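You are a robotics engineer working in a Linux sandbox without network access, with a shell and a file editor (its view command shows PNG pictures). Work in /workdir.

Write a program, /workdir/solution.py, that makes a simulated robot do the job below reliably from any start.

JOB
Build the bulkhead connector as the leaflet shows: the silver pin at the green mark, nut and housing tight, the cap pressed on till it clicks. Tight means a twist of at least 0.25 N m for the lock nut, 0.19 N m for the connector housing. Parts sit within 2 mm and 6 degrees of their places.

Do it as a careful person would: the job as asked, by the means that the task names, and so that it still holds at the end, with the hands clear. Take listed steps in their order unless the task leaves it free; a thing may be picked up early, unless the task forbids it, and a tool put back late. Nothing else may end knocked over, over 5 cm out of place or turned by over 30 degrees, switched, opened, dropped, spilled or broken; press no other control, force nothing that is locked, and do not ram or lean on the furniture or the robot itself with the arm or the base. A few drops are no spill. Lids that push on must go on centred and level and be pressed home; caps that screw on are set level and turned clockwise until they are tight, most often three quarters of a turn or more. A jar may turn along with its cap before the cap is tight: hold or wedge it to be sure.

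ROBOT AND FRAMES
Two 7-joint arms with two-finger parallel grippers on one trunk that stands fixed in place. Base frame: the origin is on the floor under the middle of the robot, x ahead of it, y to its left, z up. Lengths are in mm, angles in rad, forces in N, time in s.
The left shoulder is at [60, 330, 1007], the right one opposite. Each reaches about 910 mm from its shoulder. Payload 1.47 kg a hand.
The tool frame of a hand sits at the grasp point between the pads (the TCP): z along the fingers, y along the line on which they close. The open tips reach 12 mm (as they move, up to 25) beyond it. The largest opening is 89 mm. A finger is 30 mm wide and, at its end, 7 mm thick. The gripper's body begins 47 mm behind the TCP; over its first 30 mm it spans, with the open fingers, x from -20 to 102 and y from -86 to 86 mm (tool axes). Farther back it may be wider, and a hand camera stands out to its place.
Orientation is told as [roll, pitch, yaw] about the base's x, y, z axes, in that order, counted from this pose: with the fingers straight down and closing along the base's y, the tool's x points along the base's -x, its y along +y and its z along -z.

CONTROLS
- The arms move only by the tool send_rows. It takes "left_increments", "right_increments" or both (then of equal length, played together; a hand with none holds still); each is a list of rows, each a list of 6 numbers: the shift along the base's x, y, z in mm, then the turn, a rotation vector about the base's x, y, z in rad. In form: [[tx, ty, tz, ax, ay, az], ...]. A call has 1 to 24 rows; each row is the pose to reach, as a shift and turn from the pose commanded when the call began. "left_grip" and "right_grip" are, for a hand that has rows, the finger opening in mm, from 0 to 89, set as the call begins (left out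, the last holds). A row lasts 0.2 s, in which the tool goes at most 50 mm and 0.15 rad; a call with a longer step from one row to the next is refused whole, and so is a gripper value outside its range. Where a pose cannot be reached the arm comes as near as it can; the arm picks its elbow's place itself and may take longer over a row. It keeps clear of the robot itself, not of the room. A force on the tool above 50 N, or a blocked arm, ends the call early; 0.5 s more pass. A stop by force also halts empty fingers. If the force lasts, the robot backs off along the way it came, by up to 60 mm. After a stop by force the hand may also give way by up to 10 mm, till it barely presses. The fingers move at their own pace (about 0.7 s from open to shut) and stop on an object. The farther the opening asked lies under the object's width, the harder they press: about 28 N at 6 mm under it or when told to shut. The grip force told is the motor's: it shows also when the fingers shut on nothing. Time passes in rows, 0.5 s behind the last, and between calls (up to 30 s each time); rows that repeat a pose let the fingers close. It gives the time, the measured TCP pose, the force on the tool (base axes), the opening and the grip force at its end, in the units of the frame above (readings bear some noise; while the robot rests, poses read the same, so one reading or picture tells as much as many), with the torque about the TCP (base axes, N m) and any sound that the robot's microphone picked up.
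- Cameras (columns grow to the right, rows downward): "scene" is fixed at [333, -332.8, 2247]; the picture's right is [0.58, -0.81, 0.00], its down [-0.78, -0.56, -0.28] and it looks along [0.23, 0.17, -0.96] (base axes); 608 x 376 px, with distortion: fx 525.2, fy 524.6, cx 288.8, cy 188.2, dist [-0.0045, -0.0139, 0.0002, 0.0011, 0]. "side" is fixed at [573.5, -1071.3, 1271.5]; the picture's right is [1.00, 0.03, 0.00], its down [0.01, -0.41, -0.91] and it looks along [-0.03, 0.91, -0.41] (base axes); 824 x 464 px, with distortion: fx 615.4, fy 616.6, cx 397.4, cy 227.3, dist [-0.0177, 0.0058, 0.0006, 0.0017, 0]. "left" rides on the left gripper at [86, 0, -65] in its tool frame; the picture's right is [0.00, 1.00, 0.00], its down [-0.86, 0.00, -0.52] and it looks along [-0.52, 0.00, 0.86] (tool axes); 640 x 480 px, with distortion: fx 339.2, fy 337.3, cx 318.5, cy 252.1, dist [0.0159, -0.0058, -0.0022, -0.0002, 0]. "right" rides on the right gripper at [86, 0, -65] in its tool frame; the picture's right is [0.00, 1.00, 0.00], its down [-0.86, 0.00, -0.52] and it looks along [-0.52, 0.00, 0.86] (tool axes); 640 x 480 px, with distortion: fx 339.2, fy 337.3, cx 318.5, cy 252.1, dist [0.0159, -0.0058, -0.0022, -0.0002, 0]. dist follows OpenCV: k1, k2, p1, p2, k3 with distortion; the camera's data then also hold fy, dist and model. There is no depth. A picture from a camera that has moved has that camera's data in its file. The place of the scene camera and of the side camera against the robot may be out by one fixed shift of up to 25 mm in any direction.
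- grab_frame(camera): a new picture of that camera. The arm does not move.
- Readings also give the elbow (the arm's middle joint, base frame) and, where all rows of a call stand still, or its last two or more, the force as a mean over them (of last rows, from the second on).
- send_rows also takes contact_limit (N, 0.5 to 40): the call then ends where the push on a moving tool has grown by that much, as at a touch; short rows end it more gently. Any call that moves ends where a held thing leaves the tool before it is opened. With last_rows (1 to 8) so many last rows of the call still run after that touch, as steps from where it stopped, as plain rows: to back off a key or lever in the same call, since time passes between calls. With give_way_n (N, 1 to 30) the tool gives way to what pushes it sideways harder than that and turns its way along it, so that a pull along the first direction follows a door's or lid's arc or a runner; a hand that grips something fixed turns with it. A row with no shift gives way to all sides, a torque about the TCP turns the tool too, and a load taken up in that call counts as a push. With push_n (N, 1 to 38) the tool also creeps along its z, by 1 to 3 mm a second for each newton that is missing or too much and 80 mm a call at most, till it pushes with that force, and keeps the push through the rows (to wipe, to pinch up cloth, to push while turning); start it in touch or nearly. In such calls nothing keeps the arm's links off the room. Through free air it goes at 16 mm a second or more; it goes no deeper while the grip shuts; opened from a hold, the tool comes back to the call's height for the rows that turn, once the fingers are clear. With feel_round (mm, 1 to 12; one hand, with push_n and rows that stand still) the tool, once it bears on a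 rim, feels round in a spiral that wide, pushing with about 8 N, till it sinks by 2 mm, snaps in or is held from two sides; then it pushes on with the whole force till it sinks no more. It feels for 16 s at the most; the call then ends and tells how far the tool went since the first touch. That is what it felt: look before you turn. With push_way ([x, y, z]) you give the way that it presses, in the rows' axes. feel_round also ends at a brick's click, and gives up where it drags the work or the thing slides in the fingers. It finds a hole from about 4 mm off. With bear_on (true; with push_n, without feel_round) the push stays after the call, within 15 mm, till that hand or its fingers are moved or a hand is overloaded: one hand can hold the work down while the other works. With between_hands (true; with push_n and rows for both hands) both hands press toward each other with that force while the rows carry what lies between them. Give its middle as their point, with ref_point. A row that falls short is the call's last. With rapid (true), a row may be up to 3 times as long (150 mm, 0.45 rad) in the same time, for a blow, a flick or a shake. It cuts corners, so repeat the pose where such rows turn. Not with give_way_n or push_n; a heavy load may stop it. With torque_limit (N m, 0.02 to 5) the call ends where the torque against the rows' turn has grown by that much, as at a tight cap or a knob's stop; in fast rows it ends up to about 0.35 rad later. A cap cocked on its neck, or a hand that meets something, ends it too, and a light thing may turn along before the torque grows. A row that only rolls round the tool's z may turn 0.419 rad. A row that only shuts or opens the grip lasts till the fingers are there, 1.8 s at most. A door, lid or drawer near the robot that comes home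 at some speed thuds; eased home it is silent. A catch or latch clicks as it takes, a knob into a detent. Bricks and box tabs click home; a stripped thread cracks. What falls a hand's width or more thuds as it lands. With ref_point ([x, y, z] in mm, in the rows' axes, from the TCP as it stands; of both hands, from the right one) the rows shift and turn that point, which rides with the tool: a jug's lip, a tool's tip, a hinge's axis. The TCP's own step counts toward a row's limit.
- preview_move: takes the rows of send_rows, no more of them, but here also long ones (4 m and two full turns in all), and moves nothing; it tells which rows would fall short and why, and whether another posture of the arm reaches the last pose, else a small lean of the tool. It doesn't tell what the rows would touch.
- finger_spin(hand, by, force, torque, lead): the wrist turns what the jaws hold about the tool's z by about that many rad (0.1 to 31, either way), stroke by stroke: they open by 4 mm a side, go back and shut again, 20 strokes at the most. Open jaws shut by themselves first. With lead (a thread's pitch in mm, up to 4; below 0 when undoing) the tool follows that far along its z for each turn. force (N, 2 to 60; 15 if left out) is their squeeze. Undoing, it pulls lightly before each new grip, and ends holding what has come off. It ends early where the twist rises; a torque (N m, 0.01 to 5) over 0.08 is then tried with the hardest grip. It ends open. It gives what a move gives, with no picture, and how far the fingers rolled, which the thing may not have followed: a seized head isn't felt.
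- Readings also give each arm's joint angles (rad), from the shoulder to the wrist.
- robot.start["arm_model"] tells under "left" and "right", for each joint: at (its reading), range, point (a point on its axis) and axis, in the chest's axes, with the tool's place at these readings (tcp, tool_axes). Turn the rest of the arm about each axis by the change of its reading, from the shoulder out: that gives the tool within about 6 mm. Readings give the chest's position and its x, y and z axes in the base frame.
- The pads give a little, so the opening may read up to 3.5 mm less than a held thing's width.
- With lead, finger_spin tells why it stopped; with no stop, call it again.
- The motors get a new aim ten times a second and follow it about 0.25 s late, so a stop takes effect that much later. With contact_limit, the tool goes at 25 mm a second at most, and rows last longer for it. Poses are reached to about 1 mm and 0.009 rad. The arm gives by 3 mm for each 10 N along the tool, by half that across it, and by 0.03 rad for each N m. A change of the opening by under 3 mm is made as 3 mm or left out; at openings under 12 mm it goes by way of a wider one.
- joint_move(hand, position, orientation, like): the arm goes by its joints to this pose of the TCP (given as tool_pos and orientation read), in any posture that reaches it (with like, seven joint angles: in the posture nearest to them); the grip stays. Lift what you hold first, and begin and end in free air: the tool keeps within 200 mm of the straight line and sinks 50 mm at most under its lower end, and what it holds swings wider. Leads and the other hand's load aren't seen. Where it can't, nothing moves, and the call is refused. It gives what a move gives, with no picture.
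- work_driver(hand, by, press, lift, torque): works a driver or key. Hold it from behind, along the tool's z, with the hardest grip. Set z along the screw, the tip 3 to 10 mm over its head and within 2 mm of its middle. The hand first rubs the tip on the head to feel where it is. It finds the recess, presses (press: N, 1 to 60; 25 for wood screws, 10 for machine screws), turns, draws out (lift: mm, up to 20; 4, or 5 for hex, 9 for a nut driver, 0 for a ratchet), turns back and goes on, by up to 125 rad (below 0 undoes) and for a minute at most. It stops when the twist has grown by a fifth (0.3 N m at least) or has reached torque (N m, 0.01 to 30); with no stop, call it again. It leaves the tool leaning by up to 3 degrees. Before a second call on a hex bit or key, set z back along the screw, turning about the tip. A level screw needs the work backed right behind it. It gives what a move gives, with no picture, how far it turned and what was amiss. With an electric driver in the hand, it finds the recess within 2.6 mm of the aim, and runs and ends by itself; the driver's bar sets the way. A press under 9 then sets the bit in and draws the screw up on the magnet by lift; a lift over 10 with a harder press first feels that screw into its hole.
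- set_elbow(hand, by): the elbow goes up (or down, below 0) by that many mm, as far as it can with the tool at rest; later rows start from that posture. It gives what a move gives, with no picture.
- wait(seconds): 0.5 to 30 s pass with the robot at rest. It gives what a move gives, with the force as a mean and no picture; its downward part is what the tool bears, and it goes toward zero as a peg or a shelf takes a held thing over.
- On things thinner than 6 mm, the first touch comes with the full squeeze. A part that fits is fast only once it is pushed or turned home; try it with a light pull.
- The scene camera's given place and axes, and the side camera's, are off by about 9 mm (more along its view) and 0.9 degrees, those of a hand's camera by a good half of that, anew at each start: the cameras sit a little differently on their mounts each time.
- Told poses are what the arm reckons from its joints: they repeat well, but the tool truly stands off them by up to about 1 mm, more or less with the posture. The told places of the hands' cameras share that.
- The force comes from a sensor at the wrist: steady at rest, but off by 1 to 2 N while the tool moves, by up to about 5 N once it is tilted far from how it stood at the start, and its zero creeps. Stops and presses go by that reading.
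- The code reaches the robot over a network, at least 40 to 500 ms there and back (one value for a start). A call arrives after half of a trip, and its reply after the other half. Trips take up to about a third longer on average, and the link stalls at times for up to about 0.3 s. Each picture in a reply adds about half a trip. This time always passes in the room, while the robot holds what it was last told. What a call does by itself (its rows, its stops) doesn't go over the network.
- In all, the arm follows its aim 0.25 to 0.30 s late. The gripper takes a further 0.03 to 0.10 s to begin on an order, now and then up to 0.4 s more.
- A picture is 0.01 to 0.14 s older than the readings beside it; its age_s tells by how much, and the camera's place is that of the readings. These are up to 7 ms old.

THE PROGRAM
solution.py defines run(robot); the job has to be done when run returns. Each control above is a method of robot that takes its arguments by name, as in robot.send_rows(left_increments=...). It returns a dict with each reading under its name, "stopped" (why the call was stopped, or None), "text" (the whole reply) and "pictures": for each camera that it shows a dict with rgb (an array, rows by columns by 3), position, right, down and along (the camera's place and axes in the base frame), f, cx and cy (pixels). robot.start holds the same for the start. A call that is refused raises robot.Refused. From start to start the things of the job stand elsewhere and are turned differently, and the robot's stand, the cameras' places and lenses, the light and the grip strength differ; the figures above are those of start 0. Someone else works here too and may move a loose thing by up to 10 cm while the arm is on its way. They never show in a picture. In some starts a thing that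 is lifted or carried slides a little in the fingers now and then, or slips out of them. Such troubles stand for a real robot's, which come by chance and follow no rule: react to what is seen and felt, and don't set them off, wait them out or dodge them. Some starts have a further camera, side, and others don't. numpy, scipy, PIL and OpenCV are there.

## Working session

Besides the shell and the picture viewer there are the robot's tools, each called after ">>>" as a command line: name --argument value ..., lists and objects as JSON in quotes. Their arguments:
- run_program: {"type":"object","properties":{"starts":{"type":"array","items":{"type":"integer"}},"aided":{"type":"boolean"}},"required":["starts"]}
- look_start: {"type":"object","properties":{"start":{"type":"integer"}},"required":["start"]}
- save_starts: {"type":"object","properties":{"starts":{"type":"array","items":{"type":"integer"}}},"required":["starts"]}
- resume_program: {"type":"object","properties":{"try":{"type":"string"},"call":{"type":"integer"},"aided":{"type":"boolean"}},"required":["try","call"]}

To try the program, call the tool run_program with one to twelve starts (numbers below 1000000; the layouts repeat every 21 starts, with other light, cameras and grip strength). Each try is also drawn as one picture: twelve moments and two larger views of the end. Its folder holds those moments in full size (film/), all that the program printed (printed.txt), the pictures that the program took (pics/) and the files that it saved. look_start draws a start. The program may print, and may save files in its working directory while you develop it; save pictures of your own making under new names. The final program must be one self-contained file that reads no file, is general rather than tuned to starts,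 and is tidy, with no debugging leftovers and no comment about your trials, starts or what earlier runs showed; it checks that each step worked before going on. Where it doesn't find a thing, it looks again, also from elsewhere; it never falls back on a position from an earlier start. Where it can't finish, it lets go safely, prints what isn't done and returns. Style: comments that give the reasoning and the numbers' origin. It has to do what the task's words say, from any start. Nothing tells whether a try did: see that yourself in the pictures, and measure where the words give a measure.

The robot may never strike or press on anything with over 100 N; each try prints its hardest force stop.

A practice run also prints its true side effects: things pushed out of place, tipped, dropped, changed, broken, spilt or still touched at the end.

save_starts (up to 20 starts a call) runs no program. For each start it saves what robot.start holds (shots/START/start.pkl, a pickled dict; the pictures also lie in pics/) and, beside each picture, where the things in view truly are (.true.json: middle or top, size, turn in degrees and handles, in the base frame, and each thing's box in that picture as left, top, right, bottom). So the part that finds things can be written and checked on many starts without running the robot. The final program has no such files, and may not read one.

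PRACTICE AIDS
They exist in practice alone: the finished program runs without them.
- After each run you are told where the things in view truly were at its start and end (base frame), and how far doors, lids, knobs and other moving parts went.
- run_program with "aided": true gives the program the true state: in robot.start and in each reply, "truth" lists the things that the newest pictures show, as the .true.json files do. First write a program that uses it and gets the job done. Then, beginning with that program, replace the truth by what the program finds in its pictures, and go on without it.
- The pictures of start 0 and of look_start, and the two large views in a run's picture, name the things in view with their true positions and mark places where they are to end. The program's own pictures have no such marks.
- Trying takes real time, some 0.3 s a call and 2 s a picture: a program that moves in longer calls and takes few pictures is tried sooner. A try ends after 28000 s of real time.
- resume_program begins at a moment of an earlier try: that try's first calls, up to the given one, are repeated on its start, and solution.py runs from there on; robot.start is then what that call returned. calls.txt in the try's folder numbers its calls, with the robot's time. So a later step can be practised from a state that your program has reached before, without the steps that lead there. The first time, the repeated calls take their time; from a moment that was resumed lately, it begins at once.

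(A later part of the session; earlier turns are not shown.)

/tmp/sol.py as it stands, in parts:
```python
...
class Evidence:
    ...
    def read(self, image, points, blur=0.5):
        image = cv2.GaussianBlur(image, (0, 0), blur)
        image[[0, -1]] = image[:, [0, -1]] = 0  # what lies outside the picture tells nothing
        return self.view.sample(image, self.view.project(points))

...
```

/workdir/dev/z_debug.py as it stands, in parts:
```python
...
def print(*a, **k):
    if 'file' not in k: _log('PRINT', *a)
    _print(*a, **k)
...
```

>>> run_program --starts '[224,225,226,227,228,229,230,231,232,251,272,293]'

```text
start 224: the program ran to its end; ended at 904 s after 386 calls; force stops 0; side effects: none; picture: runs/082_start224/film.png
truly, at the start (base frame, mm): flange gasket middle [665.0, 170.0, 756.0], turned -90.0 degrees; lower insert middle [561.0, 18.0, 755.0], turned -9.0 degrees; earth pin middle [685.0, -185.0, 787.0], turned -90.0 degrees; contact pin middle [685.0, -221.0, 785.0], turned -90.0 degrees; contact pin middle [645.0, -149.0, 785.0], turned -90.0 degrees; contact pin middle [645.0, -185.0, 785.0], turned -90.0 degrees; contact pin middle [645.0, -221.0, 785.0], turned -90.0 degrees; contact pin middle [685.0, -149.0, 785.0], turned -90.0 degrees; seal disc middle [779.0, 66.0, 744.0], turned 53.0 degrees; upper insert middle [742.0, 237.0, 747.0], turned -90.0 degrees; coding ring middle [885.0, -168.0, 745.0], turned -41.0 degrees; lock nut middle [596.0, 339.0, 745.0], turned -39.0 degrees; connector housing middle [763.0, -92.0, 770.0], turned -43.0 degrees; dust cap middle [678.0, -309.0, 747.0], turned 106.0 degrees; connector shell middle [665.0, 0.0, 763.0], turned -90.0 degrees
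truly, at the end (base frame, mm): flange gasket middle [665.0, 0.0, 766.0], turned -88.0 degrees; lower insert middle [667.0, 0.0, 779.0], turned -92.0 degrees; earth pin middle [665.0, -12.0, 790.0], turned -92.0 degrees; contact pin middle [676.0, 7.0, 788.0], turned -61.0 degrees; contact pin middle [654.0, -5.0, 788.0], turned -60.0 degrees; contact pin middle [666.0, 13.0, 788.0], turned -92.0 degrees; contact pin middle [676.0, -6.0, 788.0], turned -62.0 degrees; contact pin middle [655.0, 7.0, 788.0], turned -47.0 degrees; seal disc middle [665.0, 1.0, 800.0], turned 27.0 degrees; upper insert middle [665.0, 1.0, 811.0], turned -93.0 degrees; coding ring middle [665.0, 1.0, 819.0], turned 3.0 degrees; lock nut middle [665.0, 0.0, 772.0], turned -120.0 degrees; connector housing middle [665.0, 0.0, 808.0], turned -22.0 degrees; dust cap middle [665.0, 0.0, 836.0], turned 160.0 degrees

start 225: the program ran to its end; ended at 1013 s after 396 calls; force stops 0; side effects: none; picture: runs/082_start225/film.png
truly, at the start (base frame, mm): flange gasket middle [667.0, 221.0, 756.0], turned -96.0 degrees; lower insert middle [547.0, 290.0, 755.0], turned -18.0 degrees; earth pin middle [685.0, -135.0, 787.0], turned -90.0 degrees; contact pin middle [685.0, -171.0, 785.0], turned -90.0 degrees; contact pin middle [645.0, -99.0, 785.0], turned -90.0 degrees; contact pin middle [645.0, -135.0, 785.0], turned -90.0 degrees; contact pin middle [645.0, -171.0, 785.0], turned -90.0 degrees; contact pin middle [685.0, -99.0, 785.0], turned -90.0 degrees; seal disc middle [763.0, 41.0, 744.0], turned -123.0 degrees; upper insert middle [554.0, 79.0, 747.0], turned -143.0 degrees; coding ring middle [790.0, -223.0, 745.0], turned -21.0 degrees; lock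 nut middle [630.0, 419.0, 745.0], turned 115.0 degrees; connector housing middle [760.0, -51.0, 770.0], turned -64.0 degrees; dust cap middle [616.0, -282.0, 747.0], turned -117.0 degrees; connector shell middle [665.0, 50.0, 763.0], turned -90.0 degrees
truly, at the end (base frame, mm): flange gasket middle [664.0, 50.0, 766.0], turned -104.0 degrees; lower insert middle [667.0, 50.0, 779.0], turned -91.0 degrees; earth pin middle [665.0, 38.0, 790.0], turned -90.0 degrees; contact pin middle [676.0, 57.0, 788.0], turned -74.0 degrees; contact pin middle [655.0, 44.0, 788.0], turned -61.0 degrees; contact pin middle [666.0, 63.0, 788.0], turned -44.0 degrees; contact pin middle [676.0, 44.0, 788.0], turned -34.0 degrees; contact pin middle [655.0, 57.0, 788.0], turned -90.0 degrees; seal disc middle [666.0, 50.0, 800.0], turned -91.0 degrees; upper insert middle [666.0, 50.0, 811.0], turned -151.0 degrees; coding ring middle [665.0, 50.0, 819.0], turned 6.0 degrees; lock nut middle [665.0, 50.0, 772.0], turned 107.0 degrees; connector housing middle [665.0, 50.0, 808.0], turned -51.0 degrees; dust cap middle [665.0, 50.0, 835.0], turned -51.0 degrees

start 226: the program ran to its end; ended at 890 s after 387 calls; force stops 0; side effects: none; picture: runs/082_start226/film.png
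truly, at the start (base frame, mm): flange gasket middle [665.0, 170.0, 756.0], turned -90.0 degrees; lower insert middle [562.0, 339.0, 755.0], turned 175.0 degrees; earth pin middle [685.0, -185.0, 787.0], turned -90.0 degrees; contact pin middle [685.0, -221.0, 785.0], turned -90.0 degrees; contact pin middle [645.0, -149.0, 785.0], turned -90.0 degrees; contact pin middle [645.0, -185.0, 785.0], turned -90.0 degrees; contact pin middle [645.0, -221.0, 785.0], turned -90.0 degrees; contact pin middle [685.0, -149.0, 785.0], turned -90.0 degrees; seal disc middle [759.0, 208.0, 744.0], turned -157.0 degrees; upper insert middle [737.0, 80.0, 747.0], turned 156.0 degrees; coding ring middle [566.0, -228.0, 745.0], turned -157.0 degrees; lock nut middle [681.0, 298.0, 745.0], turned 82.0 degrees; connector housing middle [746.0, -89.0, 770.0], turned -174.0 degrees; dust cap middle [782.0, -271.0, 747.0], turned 61.0 degrees; connector shell middle [665.0, 0.0, 763.0], turned -90.0 degrees
truly, at the end (base frame, mm): flange gasket middle [664.0, 0.0, 766.0], turned -90.0 degrees; lower insert middle [666.0, 0.0, 779.0], turned -90.0 degrees; earth pin middle [665.0, -12.0, 790.0], turned -87.0 degrees; contact pin middle [676.0, 6.0, 788.0], turned -59.0 degrees; contact pin middle [655.0, -6.0, 788.0], turned -60.0 degrees; contact pin middle [665.0, 13.0, 788.0], turned -90.0 degrees; contact pin middle [676.0, -6.0, 788.0], turned -59.0 degrees; contact pin middle [655.0, 7.0, 788.0], turned -49.0 degrees; seal disc middle [665.0, 0.0, 800.0], turned -149.0 degrees; upper insert middle [665.0, 0.0, 811.0], turned 90.0 degrees; coding ring middle [665.0, 0.0, 819.0], turned 177.0 degrees; lock nut middle [665.0, 0.0, 772.0], turned 21.0 degrees; connector housing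 middle [665.0, 0.0, 808.0], turned -133.0 degrees; dust cap middle [665.0, 0.0, 836.0], turned 84.0 degrees

start 227: the program ran to its end; ended at 984 s after 399 calls; force stops 0; side effects: none; picture: runs/082_start227/film.png
truly, at the start (base frame, mm): flange gasket middle [665.0, 170.0, 756.0], turned -90.0 degrees; lower insert middle [558.0, 227.0, 755.0], turned 96.0 degrees; earth pin middle [685.0, -185.0, 787.0], turned -90.0 degrees; contact pin middle [685.0, -221.0, 785.0], turned -90.0 degrees; contact pin middle [645.0, -149.0, 785.0], turned -90.0 degrees; contact pin middle [645.0, -185.0, 785.0], turned -90.0 degrees; contact pin middle [645.0, -221.0, 785.0], turned -90.0 degrees; contact pin middle [685.0, -149.0, 785.0], turned -90.0 degrees; seal disc middle [572.0, -60.0, 744.0], turned -118.0 degrees; upper insert middle [753.0, 183.0, 747.0], turned 18.0 degrees; coding ring middle [871.0, -284.0, 745.0], turned 154.0 degrees; lock nut middle [577.0, 135.0, 745.0], turned -153.0 degrees; connector housing middle [784.0, -29.0, 770.0], turned -103.0 degrees; dust cap middle [731.0, -416.0, 747.0], turned -109.0 degrees; connector shell middle [665.0, 0.0, 763.0], turned -90.0 degrees
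truly, at the end (base frame, mm): flange gasket middle [664.0, 0.0, 766.0], turned -89.0 degrees; lower insert middle [666.0, 0.0, 779.0], turned -91.0 degrees; earth pin middle [665.0, -12.0, 790.0], turned -90.0 degrees; contact pin middle [676.0, -6.0, 788.0], turned -31.0 degrees; contact pin middle [654.0, 7.0, 788.0], turned -76.0 degrees; contact pin middle [665.0, 13.0, 788.0], turned -88.0 degrees; contact pin middle [676.0, 6.0, 788.0], turned -90.0 degrees; contact pin middle [654.0, -6.0, 788.0], turned -73.0 degrees; seal disc middle [665.0, 0.0, 800.0], turned -151.0 degrees; upper insert middle [665.0, 0.0, 811.0], turned 29.0 degrees; coding ring middle [666.0, 0.0, 819.0], turned -142.0 degrees; lock nut middle [665.0, 0.0, 772.0], turned -176.0 degrees; connector housing middle [665.0, 0.0, 808.0], turned -52.0 degrees; dust cap middle [665.0, 0.0, 836.0], turned -76.0 degrees

start 228: the program ran to its end; ended at 934 s after 400 calls; force stops 0; side effects: none; picture: runs/082_start228/film.png
truly, at the start (base frame, mm): flange gasket middle [665.0, 170.0, 756.0], turned -90.0 degrees; lower insert middle [553.0, -73.0, 755.0], turned 76.0 degrees; earth pin middle [685.0, -185.0, 787.0], turned -90.0 degrees; contact pin middle [685.0, -221.0, 785.0], turned -90.0 degrees; contact pin middle [645.0, -149.0, 785.0], turned -90.0 degrees; contact pin middle [645.0, -185.0, 785.0], turned -90.0 degrees; contact pin middle [645.0, -221.0, 785.0], turned -90.0 degrees; contact pin middle [685.0, -149.0, 785.0], turned -90.0 degrees; seal disc middle [595.0, 286.0, 744.0], turned 72.0 degrees; upper insert middle [753.0, 155.0, 747.0], turned -1.0 degrees; coding ring middle [836.0, -324.0, 745.0], turned 28.0 degrees; lock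 nut middle [675.0, 279.0, 745.0], turned -119.0 degrees; connector housing middle [828.0, 84.0, 770.0], turned 34.0 degrees; dust cap middle [767.0, -219.0, 747.0], turned -120.0 degrees; connector shell middle [665.0, 0.0, 763.0], turned -90.0 degrees
truly, at the end (base frame, mm): flange gasket middle [666.0, 0.0, 766.0], turned -90.0 degrees; lower insert middle [666.0, 0.0, 779.0], turned -91.0 degrees; earth pin middle [665.0, -13.0, 790.0], turned -91.0 degrees; contact pin middle [676.0, -6.0, 788.0], turned -31.0 degrees; contact pin middle [655.0, 7.0, 788.0], turned -72.0 degrees; contact pin middle [666.0, 13.0, 788.0], turned -98.0 degrees; contact pin middle [676.0, 6.0, 788.0], turned -91.0 degrees; contact pin middle [654.0, -6.0, 788.0], turned -74.0 degrees; seal disc middle [665.0, 0.0, 800.0], turned 29.0 degrees; upper insert middle [665.0, 0.0, 811.0], turned -31.0 degrees; coding ring middle [665.0, 0.0, 819.0], turned 51.0 degrees; lock nut middle [665.0, 0.0, 772.0], turned -180.0 degrees; connector housing middle [665.0, 0.0, 808.0], turned 67.0 degrees; dust cap middle [665.0, 0.0, 835.0], turned -96.0 degrees; harness clip middle [1029.0, -545.0, 752.0], turned -20.0 degrees

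start 229: the program ran to its end; ended at 1299 s after 524 calls; force stops 0; side effects: none; picture: runs/082_start229/film.png
truly, at the start (base frame, mm): flange gasket middle [665.0, 270.0, 756.0], turned -90.0 degrees; lower insert middle [803.0, 274.0, 755.0], turned -130.0 degrees; earth pin middle [685.0, -85.0, 787.0], turned -90.0 degrees; contact pin middle [685.0, -121.0, 785.0], turned -90.0 degrees; contact pin middle [645.0, -49.0, 785.0], turned -90.0 degrees; contact pin middle [645.0, -85.0, 785.0], turned -90.0 degrees; contact pin middle [645.0, -121.0, 785.0], turned -90.0 degrees; contact pin middle [685.0, -49.0, 785.0], turned -90.0 degrees; seal disc middle [723.0, 396.0, 744.0], turned 143.0 degrees; upper insert middle [566.0, 265.0, 747.0], turned -149.0 degrees; coding ring middle [577.0, 36.0, 745.0], turned -8.0 degrees; lock nut middle [612.0, 398.0, 745.0], turned 76.0 degrees; connector housing middle [804.0, 20.0, 770.0], turned -73.0 degrees; dust cap middle [830.0, -136.0, 747.0], turned 7.0 degrees; connector shell middle [665.0, 100.0, 763.0], turned -90.0 degrees
truly, at the end (base frame, mm): flange gasket middle [665.0, 100.0, 766.0], turned -86.0 degrees; lower insert middle [666.0, 100.0, 779.0], turned -90.0 degrees; earth pin middle [665.0, 88.0, 790.0], turned 70.0 degrees; contact pin middle [676.0, 94.0, 788.0], turned -31.0 degrees; contact pin middle [654.0, 107.0, 788.0], turned -59.0 degrees; contact pin middle [665.0, 113.0, 788.0], turned -44.0 degrees; contact pin middle [676.0, 107.0, 788.0], turned -77.0 degrees; contact pin middle [654.0, 94.0, 788.0], turned -90.0 degrees; seal disc middle [665.0, 100.0, 799.0], turned 90.0 degrees; upper insert middle [665.0, 100.0, 811.0], turned 150.0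 degrees; coding ring middle [666.0, 100.0, 819.0], turned 32.0 degrees; lock nut middle [665.0, 100.0, 772.0], turned 150.0 degrees; connector housing middle [665.0, 100.0, 808.0], turned -22.0 degrees; dust cap middle [665.0, 100.0, 836.0], turned 27.0 degrees; connector shell middle [665.0, 100.0, 763.0], turned -90.0 degrees; harness clip middle [1029.0, -446.0, 752.0], turned -20.0 degrees
the lock nut slipped out of the fingers; looking again
the silver pin slipped out of the fingers; looking again

start 230: the program ran to its end; ended at 928 s after 405 calls; force stops 0; side effects: none; picture: runs/082_start230/film.png
truly, at the start (base frame, mm): flange gasket middle [665.0, 70.0, 756.0], turned -90.0 degrees; lower insert middle [894.0, 84.0, 755.0], turned -4.0 degrees; earth pin middle [685.0, -285.0, 787.0], turned -90.0 degrees; contact pin middle [685.0, -321.0, 785.0], turned -90.0 degrees; contact pin middle [645.0, -249.0, 785.0], turned -90.0 degrees; contact pin middle [645.0, -285.0, 785.0], turned -90.0 degrees; contact pin middle [645.0, -321.0, 785.0], turned -90.0 degrees; contact pin middle [685.0, -249.0, 785.0], turned -90.0 degrees; seal disc middle [790.0, -43.0, 744.0], turned 123.0 degrees; upper insert middle [748.0, 260.0, 747.0], turned -128.0 degrees; coding ring middle [567.0, -203.0, 745.0], turned 12.0 degrees; lock nut middle [590.0, 171.0, 745.0], turned 28.0 degrees; connector housing middle [783.0, -229.0, 770.0], turned -66.0 degrees; dust cap middle [729.0, -392.0, 747.0], turned -49.0 degrees
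truly, at the end (base frame, mm): flange gasket middle [665.0, -100.0, 766.0], turned -108.0 degrees; lower insert middle [666.0, -100.0, 779.0], turned -91.0 degrees; earth pin middle [665.0, -112.0, 790.0], turned -92.0 degrees; contact pin middle [676.0, -94.0, 788.0], turned -58.0 degrees; contact pin middle [654.0, -106.0, 788.0], turned -63.0 degrees; contact pin middle [665.0, -87.0, 788.0], turned -63.0 degrees; contact pin middle [675.0, -106.0, 788.0], turned -36.0 degrees; contact pin middle [654.0, -93.0, 788.0], turned -29.0 degrees; seal disc middle [665.0, -100.0, 800.0], turned 149.0 degrees; upper insert middle [665.0, -100.0, 811.0], turned -150.0 degrees; coding ring middle [665.0, -100.0, 819.0], turned 68.0 degrees; lock nut middle [665.0, -100.0, 772.0], turned -3.0 degrees; connector housing middle [665.0, -100.0, 808.0], turned -43.0 degrees; dust cap middle [665.0, -100.0, 835.0], turned -24.0 degrees; connector leaflet middle [966.0, -218.0, 873.0], turned -90.0 degrees; connector shell middle [665.0, -100.0, 763.0], turned -90.0 degrees

start 231: the program ran to its end; ended at 985 s after 390 calls; force stops 0; side effects: none; picture: runs/082_start231/film.png
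truly, at the start (base frame, mm): flange gasket middle [665.0, 170.0, 756.0], turned -90.0 degrees; lower insert middle [575.0, -86.0, 755.0], turned -26.0 degrees; earth pin middle [685.0, -185.0, 787.0], turned -90.0 degrees; contact pin middle [685.0, -221.0, 785.0], turned -90.0 degrees; contact pin middle [645.0, -149.0, 785.0], turned -90.0 degrees; contact pin middle [645.0, -185.0, 785.0], turned -90.0 degrees; contact pin middle [645.0, -221.0, 785.0], turned -90.0 degrees; contact pin middle [685.0, -149.0, 785.0], turned -90.0 degrees; seal disc middle [792.0, 49.0, 744.0], turned -162.0 degrees; upper insert middle [577.0, 45.0, 747.0], turned 46.0 degrees; coding ring middle [763.0, -415.0, 745.0], turned -46.0 degrees; lock nut middle [762.0, 369.0, 745.0], turned 20.0 degrees; connector housing middle [805.0, -127.0, 770.0], turned -54.0 degrees; dust cap middle [731.0, -304.0, 747.0], turned 42.0 degrees; connector shell middle [665.0, 0.0, 763.0], turned -90.0 degrees
truly, at the end (base frame, mm): flange gasket middle [664.0, 0.0, 766.0], turned -90.0 degrees; lower insert middle [666.0, 0.0, 779.0], turned -91.0 degrees; earth pin middle [664.0, -12.0, 790.0], turned -91.0 degrees; contact pin middle [675.0, 6.0, 788.0], turned -61.0 degrees; contact pin middle [654.0, -6.0, 788.0], turned -61.0 degrees; contact pin middle [665.0, 13.0, 788.0], turned -92.0 degrees; contact pin middle [675.0, -7.0, 788.0], turned -65.0 degrees; contact pin middle [654.0, 7.0, 788.0], turned -49.0 degrees; seal disc middle [665.0, 0.0, 800.0], turned -153.0 degrees; upper insert middle [664.0, 0.0, 811.0], turned 87.0 degrees; coding ring middle [665.0, 1.0, 819.0], turned -13.0 degrees; lock nut middle [665.0, 0.0, 772.0], turned -20.0 degrees; connector housing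 middle [665.0, 0.0, 808.0], turned 7.0 degrees; dust cap middle [665.0, 0.0, 835.0], turned 65.0 degrees

start 232: the program ran to its end; ended at 929 s after 395 calls; force stops 0; side effects: none; picture: runs/082_start232/film.png
truly, at the start (base frame, mm): flange gasket middle [665.0, 170.0, 756.0], turned -90.0 degrees; lower insert middle [779.0, -163.0, 755.0], turned -126.0 degrees; earth pin middle [685.0, -185.0, 787.0], turned -90.0 degrees; contact pin middle [685.0, -221.0, 785.0], turned -90.0 degrees; contact pin middle [645.0, -149.0, 785.0], turned -90.0 degrees; contact pin middle [645.0, -185.0, 785.0], turned -90.0 degrees; contact pin middle [645.0, -221.0, 785.0], turned -90.0 degrees; contact pin middle [685.0, -149.0, 785.0], turned -90.0 degrees; seal disc middle [760.0, 288.0, 744.0], turned 100.0 degrees; upper insert middle [550.0, 60.0, 747.0], turned -60.0 degrees; coding ring middle [548.0, -124.0, 745.0], turned -133.0 degrees; lock nut middle [633.0, 273.0, 745.0], turned -5.0 degrees; connector housing middle [844.0, -8.0, 770.0], turned -170.0 degrees; dust cap middle [676.0, -301.0, 747.0], turned -96.0 degrees; connector shell middle [665.0, 0.0, 763.0], turned -90.0 degrees
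truly, at the end (base frame, mm): flange gasket middle [664.0, 0.0, 766.0], turned -92.0 degrees; lower insert middle [666.0, 1.0, 779.0], turned -90.0 degrees; earth pin middle [664.0, -12.0, 790.0], turned -90.0 degrees; contact pin middle [675.0, 7.0, 788.0], turned -59.0 degrees; contact pin middle [654.0, -6.0, 788.0], turned -58.0 degrees; contact pin middle [664.0, 13.0, 788.0], turned -90.0 degrees; contact pin middle [675.0, -6.0, 788.0], turned -62.0 degrees; contact pin middle [654.0, 7.0, 788.0], turned -43.0 degrees; seal disc middle [665.0, 1.0, 800.0], turned 90.0 degrees; upper insert middle [664.0, 1.0, 811.0], turned -90.0 degrees; coding ring middle [665.0, 0.0, 819.0], turned -118.0 degrees; lock nut middle [665.0, 0.0, 772.0], turned 5.0 degrees; connector housing middle [665.0, 0.0, 808.0], turned -110.0 degrees; dust cap middle [665.0, 0.0, 836.0], turned -103.0 degrees

start 251: the program ran to its end; ended at 1091 s after 454 calls; force stops 0; side effects: none; picture: runs/082_start251/film.png
truly, at the start (base frame, mm): flange gasket middle [665.0, 70.0, 756.0], turned -90.0 degrees; lower insert middle [894.0, 84.0, 755.0], turned -4.0 degrees; earth pin middle [685.0, -285.0, 787.0], turned -90.0 degrees; contact pin middle [685.0, -321.0, 785.0], turned -90.0 degrees; contact pin middle [645.0, -249.0, 785.0], turned -90.0 degrees; contact pin middle [645.0, -285.0, 785.0], turned -90.0 degrees; contact pin middle [645.0, -321.0, 785.0], turned -90.0 degrees; contact pin middle [685.0, -249.0, 785.0], turned -90.0 degrees; seal disc middle [790.0, -43.0, 744.0], turned 123.0 degrees; upper insert middle [748.0, 260.0, 747.0], turned -128.0 degrees; coding ring middle [567.0, -203.0, 745.0], turned 12.0 degrees; lock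 nut middle [590.0, 171.0, 745.0], turned 28.0 degrees; connector housing middle [783.0, -229.0, 770.0], turned -66.0 degrees; dust cap middle [729.0, -392.0, 747.0], turned -49.0 degrees; connector shell middle [665.0, -100.0, 763.0], turned -90.0 degrees
truly, at the end (base frame, mm): flange gasket middle [665.0, -100.0, 766.0], turned -98.0 degrees; lower insert middle [666.0, -100.0, 779.0], turned -91.0 degrees; earth pin middle [665.0, -113.0, 790.0], turned -90.0 degrees; contact pin middle [676.0, -94.0, 788.0], turned -59.0 degrees; contact pin middle [654.0, -106.0, 788.0], turned -61.0 degrees; contact pin middle [665.0, -88.0, 788.0], turned -61.0 degrees; contact pin middle [676.0, -106.0, 788.0], turned -31.0 degrees; contact pin middle [654.0, -94.0, 788.0], turned -30.0 degrees; seal disc middle [665.0, -100.0, 800.0], turned 150.0 degrees; upper insert middle [665.0, -100.0, 811.0], turned -151.0 degrees; coding ring middle [666.0, -100.0, 819.0], turned 66.0 degrees; lock nut middle [665.0, -100.0, 772.0], turned -4.0 degrees; connector housing middle [665.0, -100.0, 808.0], turned 74.0 degrees; dust cap middle [665.0, -100.0, 835.0], turned -23.0 degrees; connector leaflet middle [966.0, -218.0, 873.0], turned -90.0 degrees; connector shell middle [665.0, -100.0, 763.0], turned -91.0 degrees
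the housing slipped out of the fingers; looking again

start 272: the program ran to its end; ended at 1008 s after 420 calls; force stops 0; side effects: none; picture: runs/082_start272/film.png
truly, at the start (base frame, mm): flange gasket middle [665.0, 70.0, 756.0], turned -90.0 degrees; lower insert middle [894.0, 84.0, 755.0], turned -4.0 degrees; earth pin middle [685.0, -285.0, 787.0], turned -90.0 degrees; contact pin middle [685.0, -321.0, 785.0], turned -90.0 degrees; contact pin middle [645.0, -249.0, 785.0], turned -90.0 degrees; contact pin middle [645.0, -285.0, 785.0], turned -90.0 degrees; contact pin middle [645.0, -321.0, 785.0], turned -90.0 degrees; contact pin middle [685.0, -249.0, 785.0], turned -90.0 degrees; seal disc middle [790.0, -43.0, 744.0], turned 123.0 degrees; upper insert middle [748.0, 260.0, 747.0], turned -128.0 degrees; coding ring middle [567.0, -203.0, 745.0], turned 12.0 degrees; lock nut middle [590.0, 171.0, 745.0], turned 28.0 degrees; connector housing middle [783.0, -229.0, 770.0], turned -66.0 degrees; dust cap middle [729.0, -392.0, 747.0], turned -49.0 degrees
truly, at the end (base frame, mm): flange gasket middle [665.0, -100.0, 766.0], turned -106.0 degrees; lower insert middle [666.0, -100.0, 779.0], turned -89.0 degrees; earth pin middle [665.0, -112.0, 790.0], turned -92.0 degrees; contact pin middle [675.0, -106.0, 788.0], turned -27.0 degrees; contact pin middle [654.0, -94.0, 788.0], turned -29.0 degrees; contact pin middle [664.0, -87.0, 788.0], turned -60.0 degrees; contact pin middle [675.0, -93.0, 788.0], turned -75.0 degrees; contact pin middle [654.0, -106.0, 788.0], turned -59.0 degrees; seal disc middle [665.0, -100.0, 800.0], turned 151.0 degrees; upper insert middle [664.0, -100.0, 811.0], turned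 -149.0 degrees; coding ring middle [664.0, -100.0, 819.0], turned 67.0 degrees; lock nut middle [665.0, -100.0, 772.0], turned -3.0 degrees; connector housing middle [665.0, -100.0, 808.0], turned -42.0 degrees; dust cap middle [665.0, -100.0, 835.0], turned -22.0 degrees; connector leaflet middle [966.0, -218.0, 873.0], turned -90.0 degrees; connector shell middle [665.0, -100.0, 763.0], turned -90.0 degrees

start 293: the program ran to its end; ended at 917 s after 402 calls; force stops 0; side effects: none; picture: runs/082_start293/film.png
truly, at the start (base frame, mm): flange gasket middle [665.0, 70.0, 756.0], turned -90.0 degrees; lower insert middle [894.0, 84.0, 755.0], turned -4.0 degrees; earth pin middle [685.0, -285.0, 787.0], turned -90.0 degrees; contact pin middle [685.0, -321.0, 785.0], turned -90.0 degrees; contact pin middle [645.0, -249.0, 785.0], turned -90.0 degrees; contact pin middle [645.0, -285.0, 785.0], turned -90.0 degrees; contact pin middle [645.0, -321.0, 785.0], turned -90.0 degrees; contact pin middle [685.0, -249.0, 785.0], turned -90.0 degrees; seal disc middle [790.0, -43.0, 744.0], turned 123.0 degrees; upper insert middle [748.0, 260.0, 747.0], turned -128.0 degrees; coding ring middle [567.0, -203.0, 745.0], turned 12.0 degrees; lock nut middle [590.0, 171.0, 745.0], turned 28.0 degrees; connector housing middle [783.0, -229.0, 770.0], turned -66.0 degrees; dust cap middle [729.0, -392.0, 747.0], turned -49.0 degrees; connector shell middle [665.0, -100.0, 763.0], turned -90.0 degrees
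truly, at the end (base frame, mm): flange gasket middle [665.0, -99.0, 766.0], turned -103.0 degrees; lower insert middle [666.0, -100.0, 779.0], turned -89.0 degrees; earth pin middle [665.0, -112.0, 790.0], turned -92.0 degrees; contact pin middle [676.0, -93.0, 788.0], turned -58.0 degrees; contact pin middle [654.0, -106.0, 788.0], turned -59.0 degrees; contact pin middle [665.0, -87.0, 788.0], turned -64.0 degrees; contact pin middle [676.0, -106.0, 788.0], turned -43.0 degrees; contact pin middle [654.0, -94.0, 788.0], turned -47.0 degrees; seal disc middle [665.0, -100.0, 800.0], turned 150.0 degrees; upper insert middle [665.0, -99.0, 811.0], turned -150.0 degrees; coding ring middle [665.0, -100.0, 819.0], turned 68.0 degrees; lock nut middle [665.0, -100.0, 772.0], turned -4.0 degrees; connector housing middle [665.0, -100.0, 808.0], turned -41.0 degrees; dust cap middle [665.0, -100.0, 835.0], turned -23.0 degrees; connector leaflet middle [966.0, -218.0, 873.0], turned -90.0 degrees; connector shell middle [665.0, -100.0, 763.0], turned -91.0 degrees
```

```bash
cd /workdir; cat > dev/ex65.py <<'EOF'
import glob,re,sys
for f in sorted(glob.glob(f'/workdir/runs/{sys.argv[1]}_*/log.txt')):
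    T=open(f).read(); out=[]
    for a,b in (('STEP nut','STEP lower'),('STEP housing','STEP ring')):
        S=T[T.index(a):T.index(b)].split('\n')
        i=max(k for k,l in enumerate(S) if ' bear ' in l)
        j=max(k for k in range(i) if ' grip ' in S[k]); mz=lambda l:float(re.search(r'Mz (\S+)',l)[1])
        zero=mz(S[i+1]); out.append('%.2f'%(max(mz(l) for l in S[j:i+1] if ' bear ' in l)-zero))
    C=T[T.index('STEP cap'):]
    print(f.split('/')[3],'nut,housing twist',out,'snap' in C, 'press',re.findall(r'press cap \((\d+)',C),'unwinds',T.count('unwind')-2,'reach',T.count('out of reach'),T.strip().split('\n')[-1])
EOF
python dev/ex65.py 082
```

```text
082_start224 nut,housing twist ['0.42', '0.31'] True press ['20'] unwinds 0 reach 0 END call 387 cpu 27
082_start225 nut,housing twist ['0.50', '0.32'] True press ['20'] unwinds 0 reach 0 END call 396 cpu 27
082_start226 nut,housing twist ['0.45', '0.30'] True press ['20'] unwinds 0 reach 0 END call 387 cpu 26
082_start227 nut,housing twist ['0.42', '0.32'] True press ['20'] unwinds 0 reach 0 END call 400 cpu 26
082_start228 nut,housing twist ['0.38', '0.32'] True press ['20'] unwinds 0 reach 0 END call 401 cpu 27
082_start229 nut,housing twist ['0.39', '0.32'] True press ['20'] unwinds 0 reach 0 END call 524 cpu 82
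082_start230 nut,housing twist ['0.40', '0.31'] True press ['20'] unwinds 0 reach 0 END call 406 cpu 27
082_start231 nut,housing twist ['0.40', '0.31'] True press ['20'] unwinds 0 reach 0 END call 391 cpu 27
082_start232 nut,housing twist ['0.40', '0.33'] True press ['20'] unwinds 0 reach 0 END call 396 cpu 26
082_start251 nut,housing twist ['0.47', '0.32'] True press ['20'] unwinds 0 reach 0 END call 454 cpu 42
082_start272 nut,housing twist ['0.42', '0.32'] True press ['20'] unwinds 0 reach 0 END call 422 cpu 27
082_start293 nut,housing twist ['0.48', '0.31'] True press ['20'] unwinds 0 reach 0 END call 402 cpu 27
```

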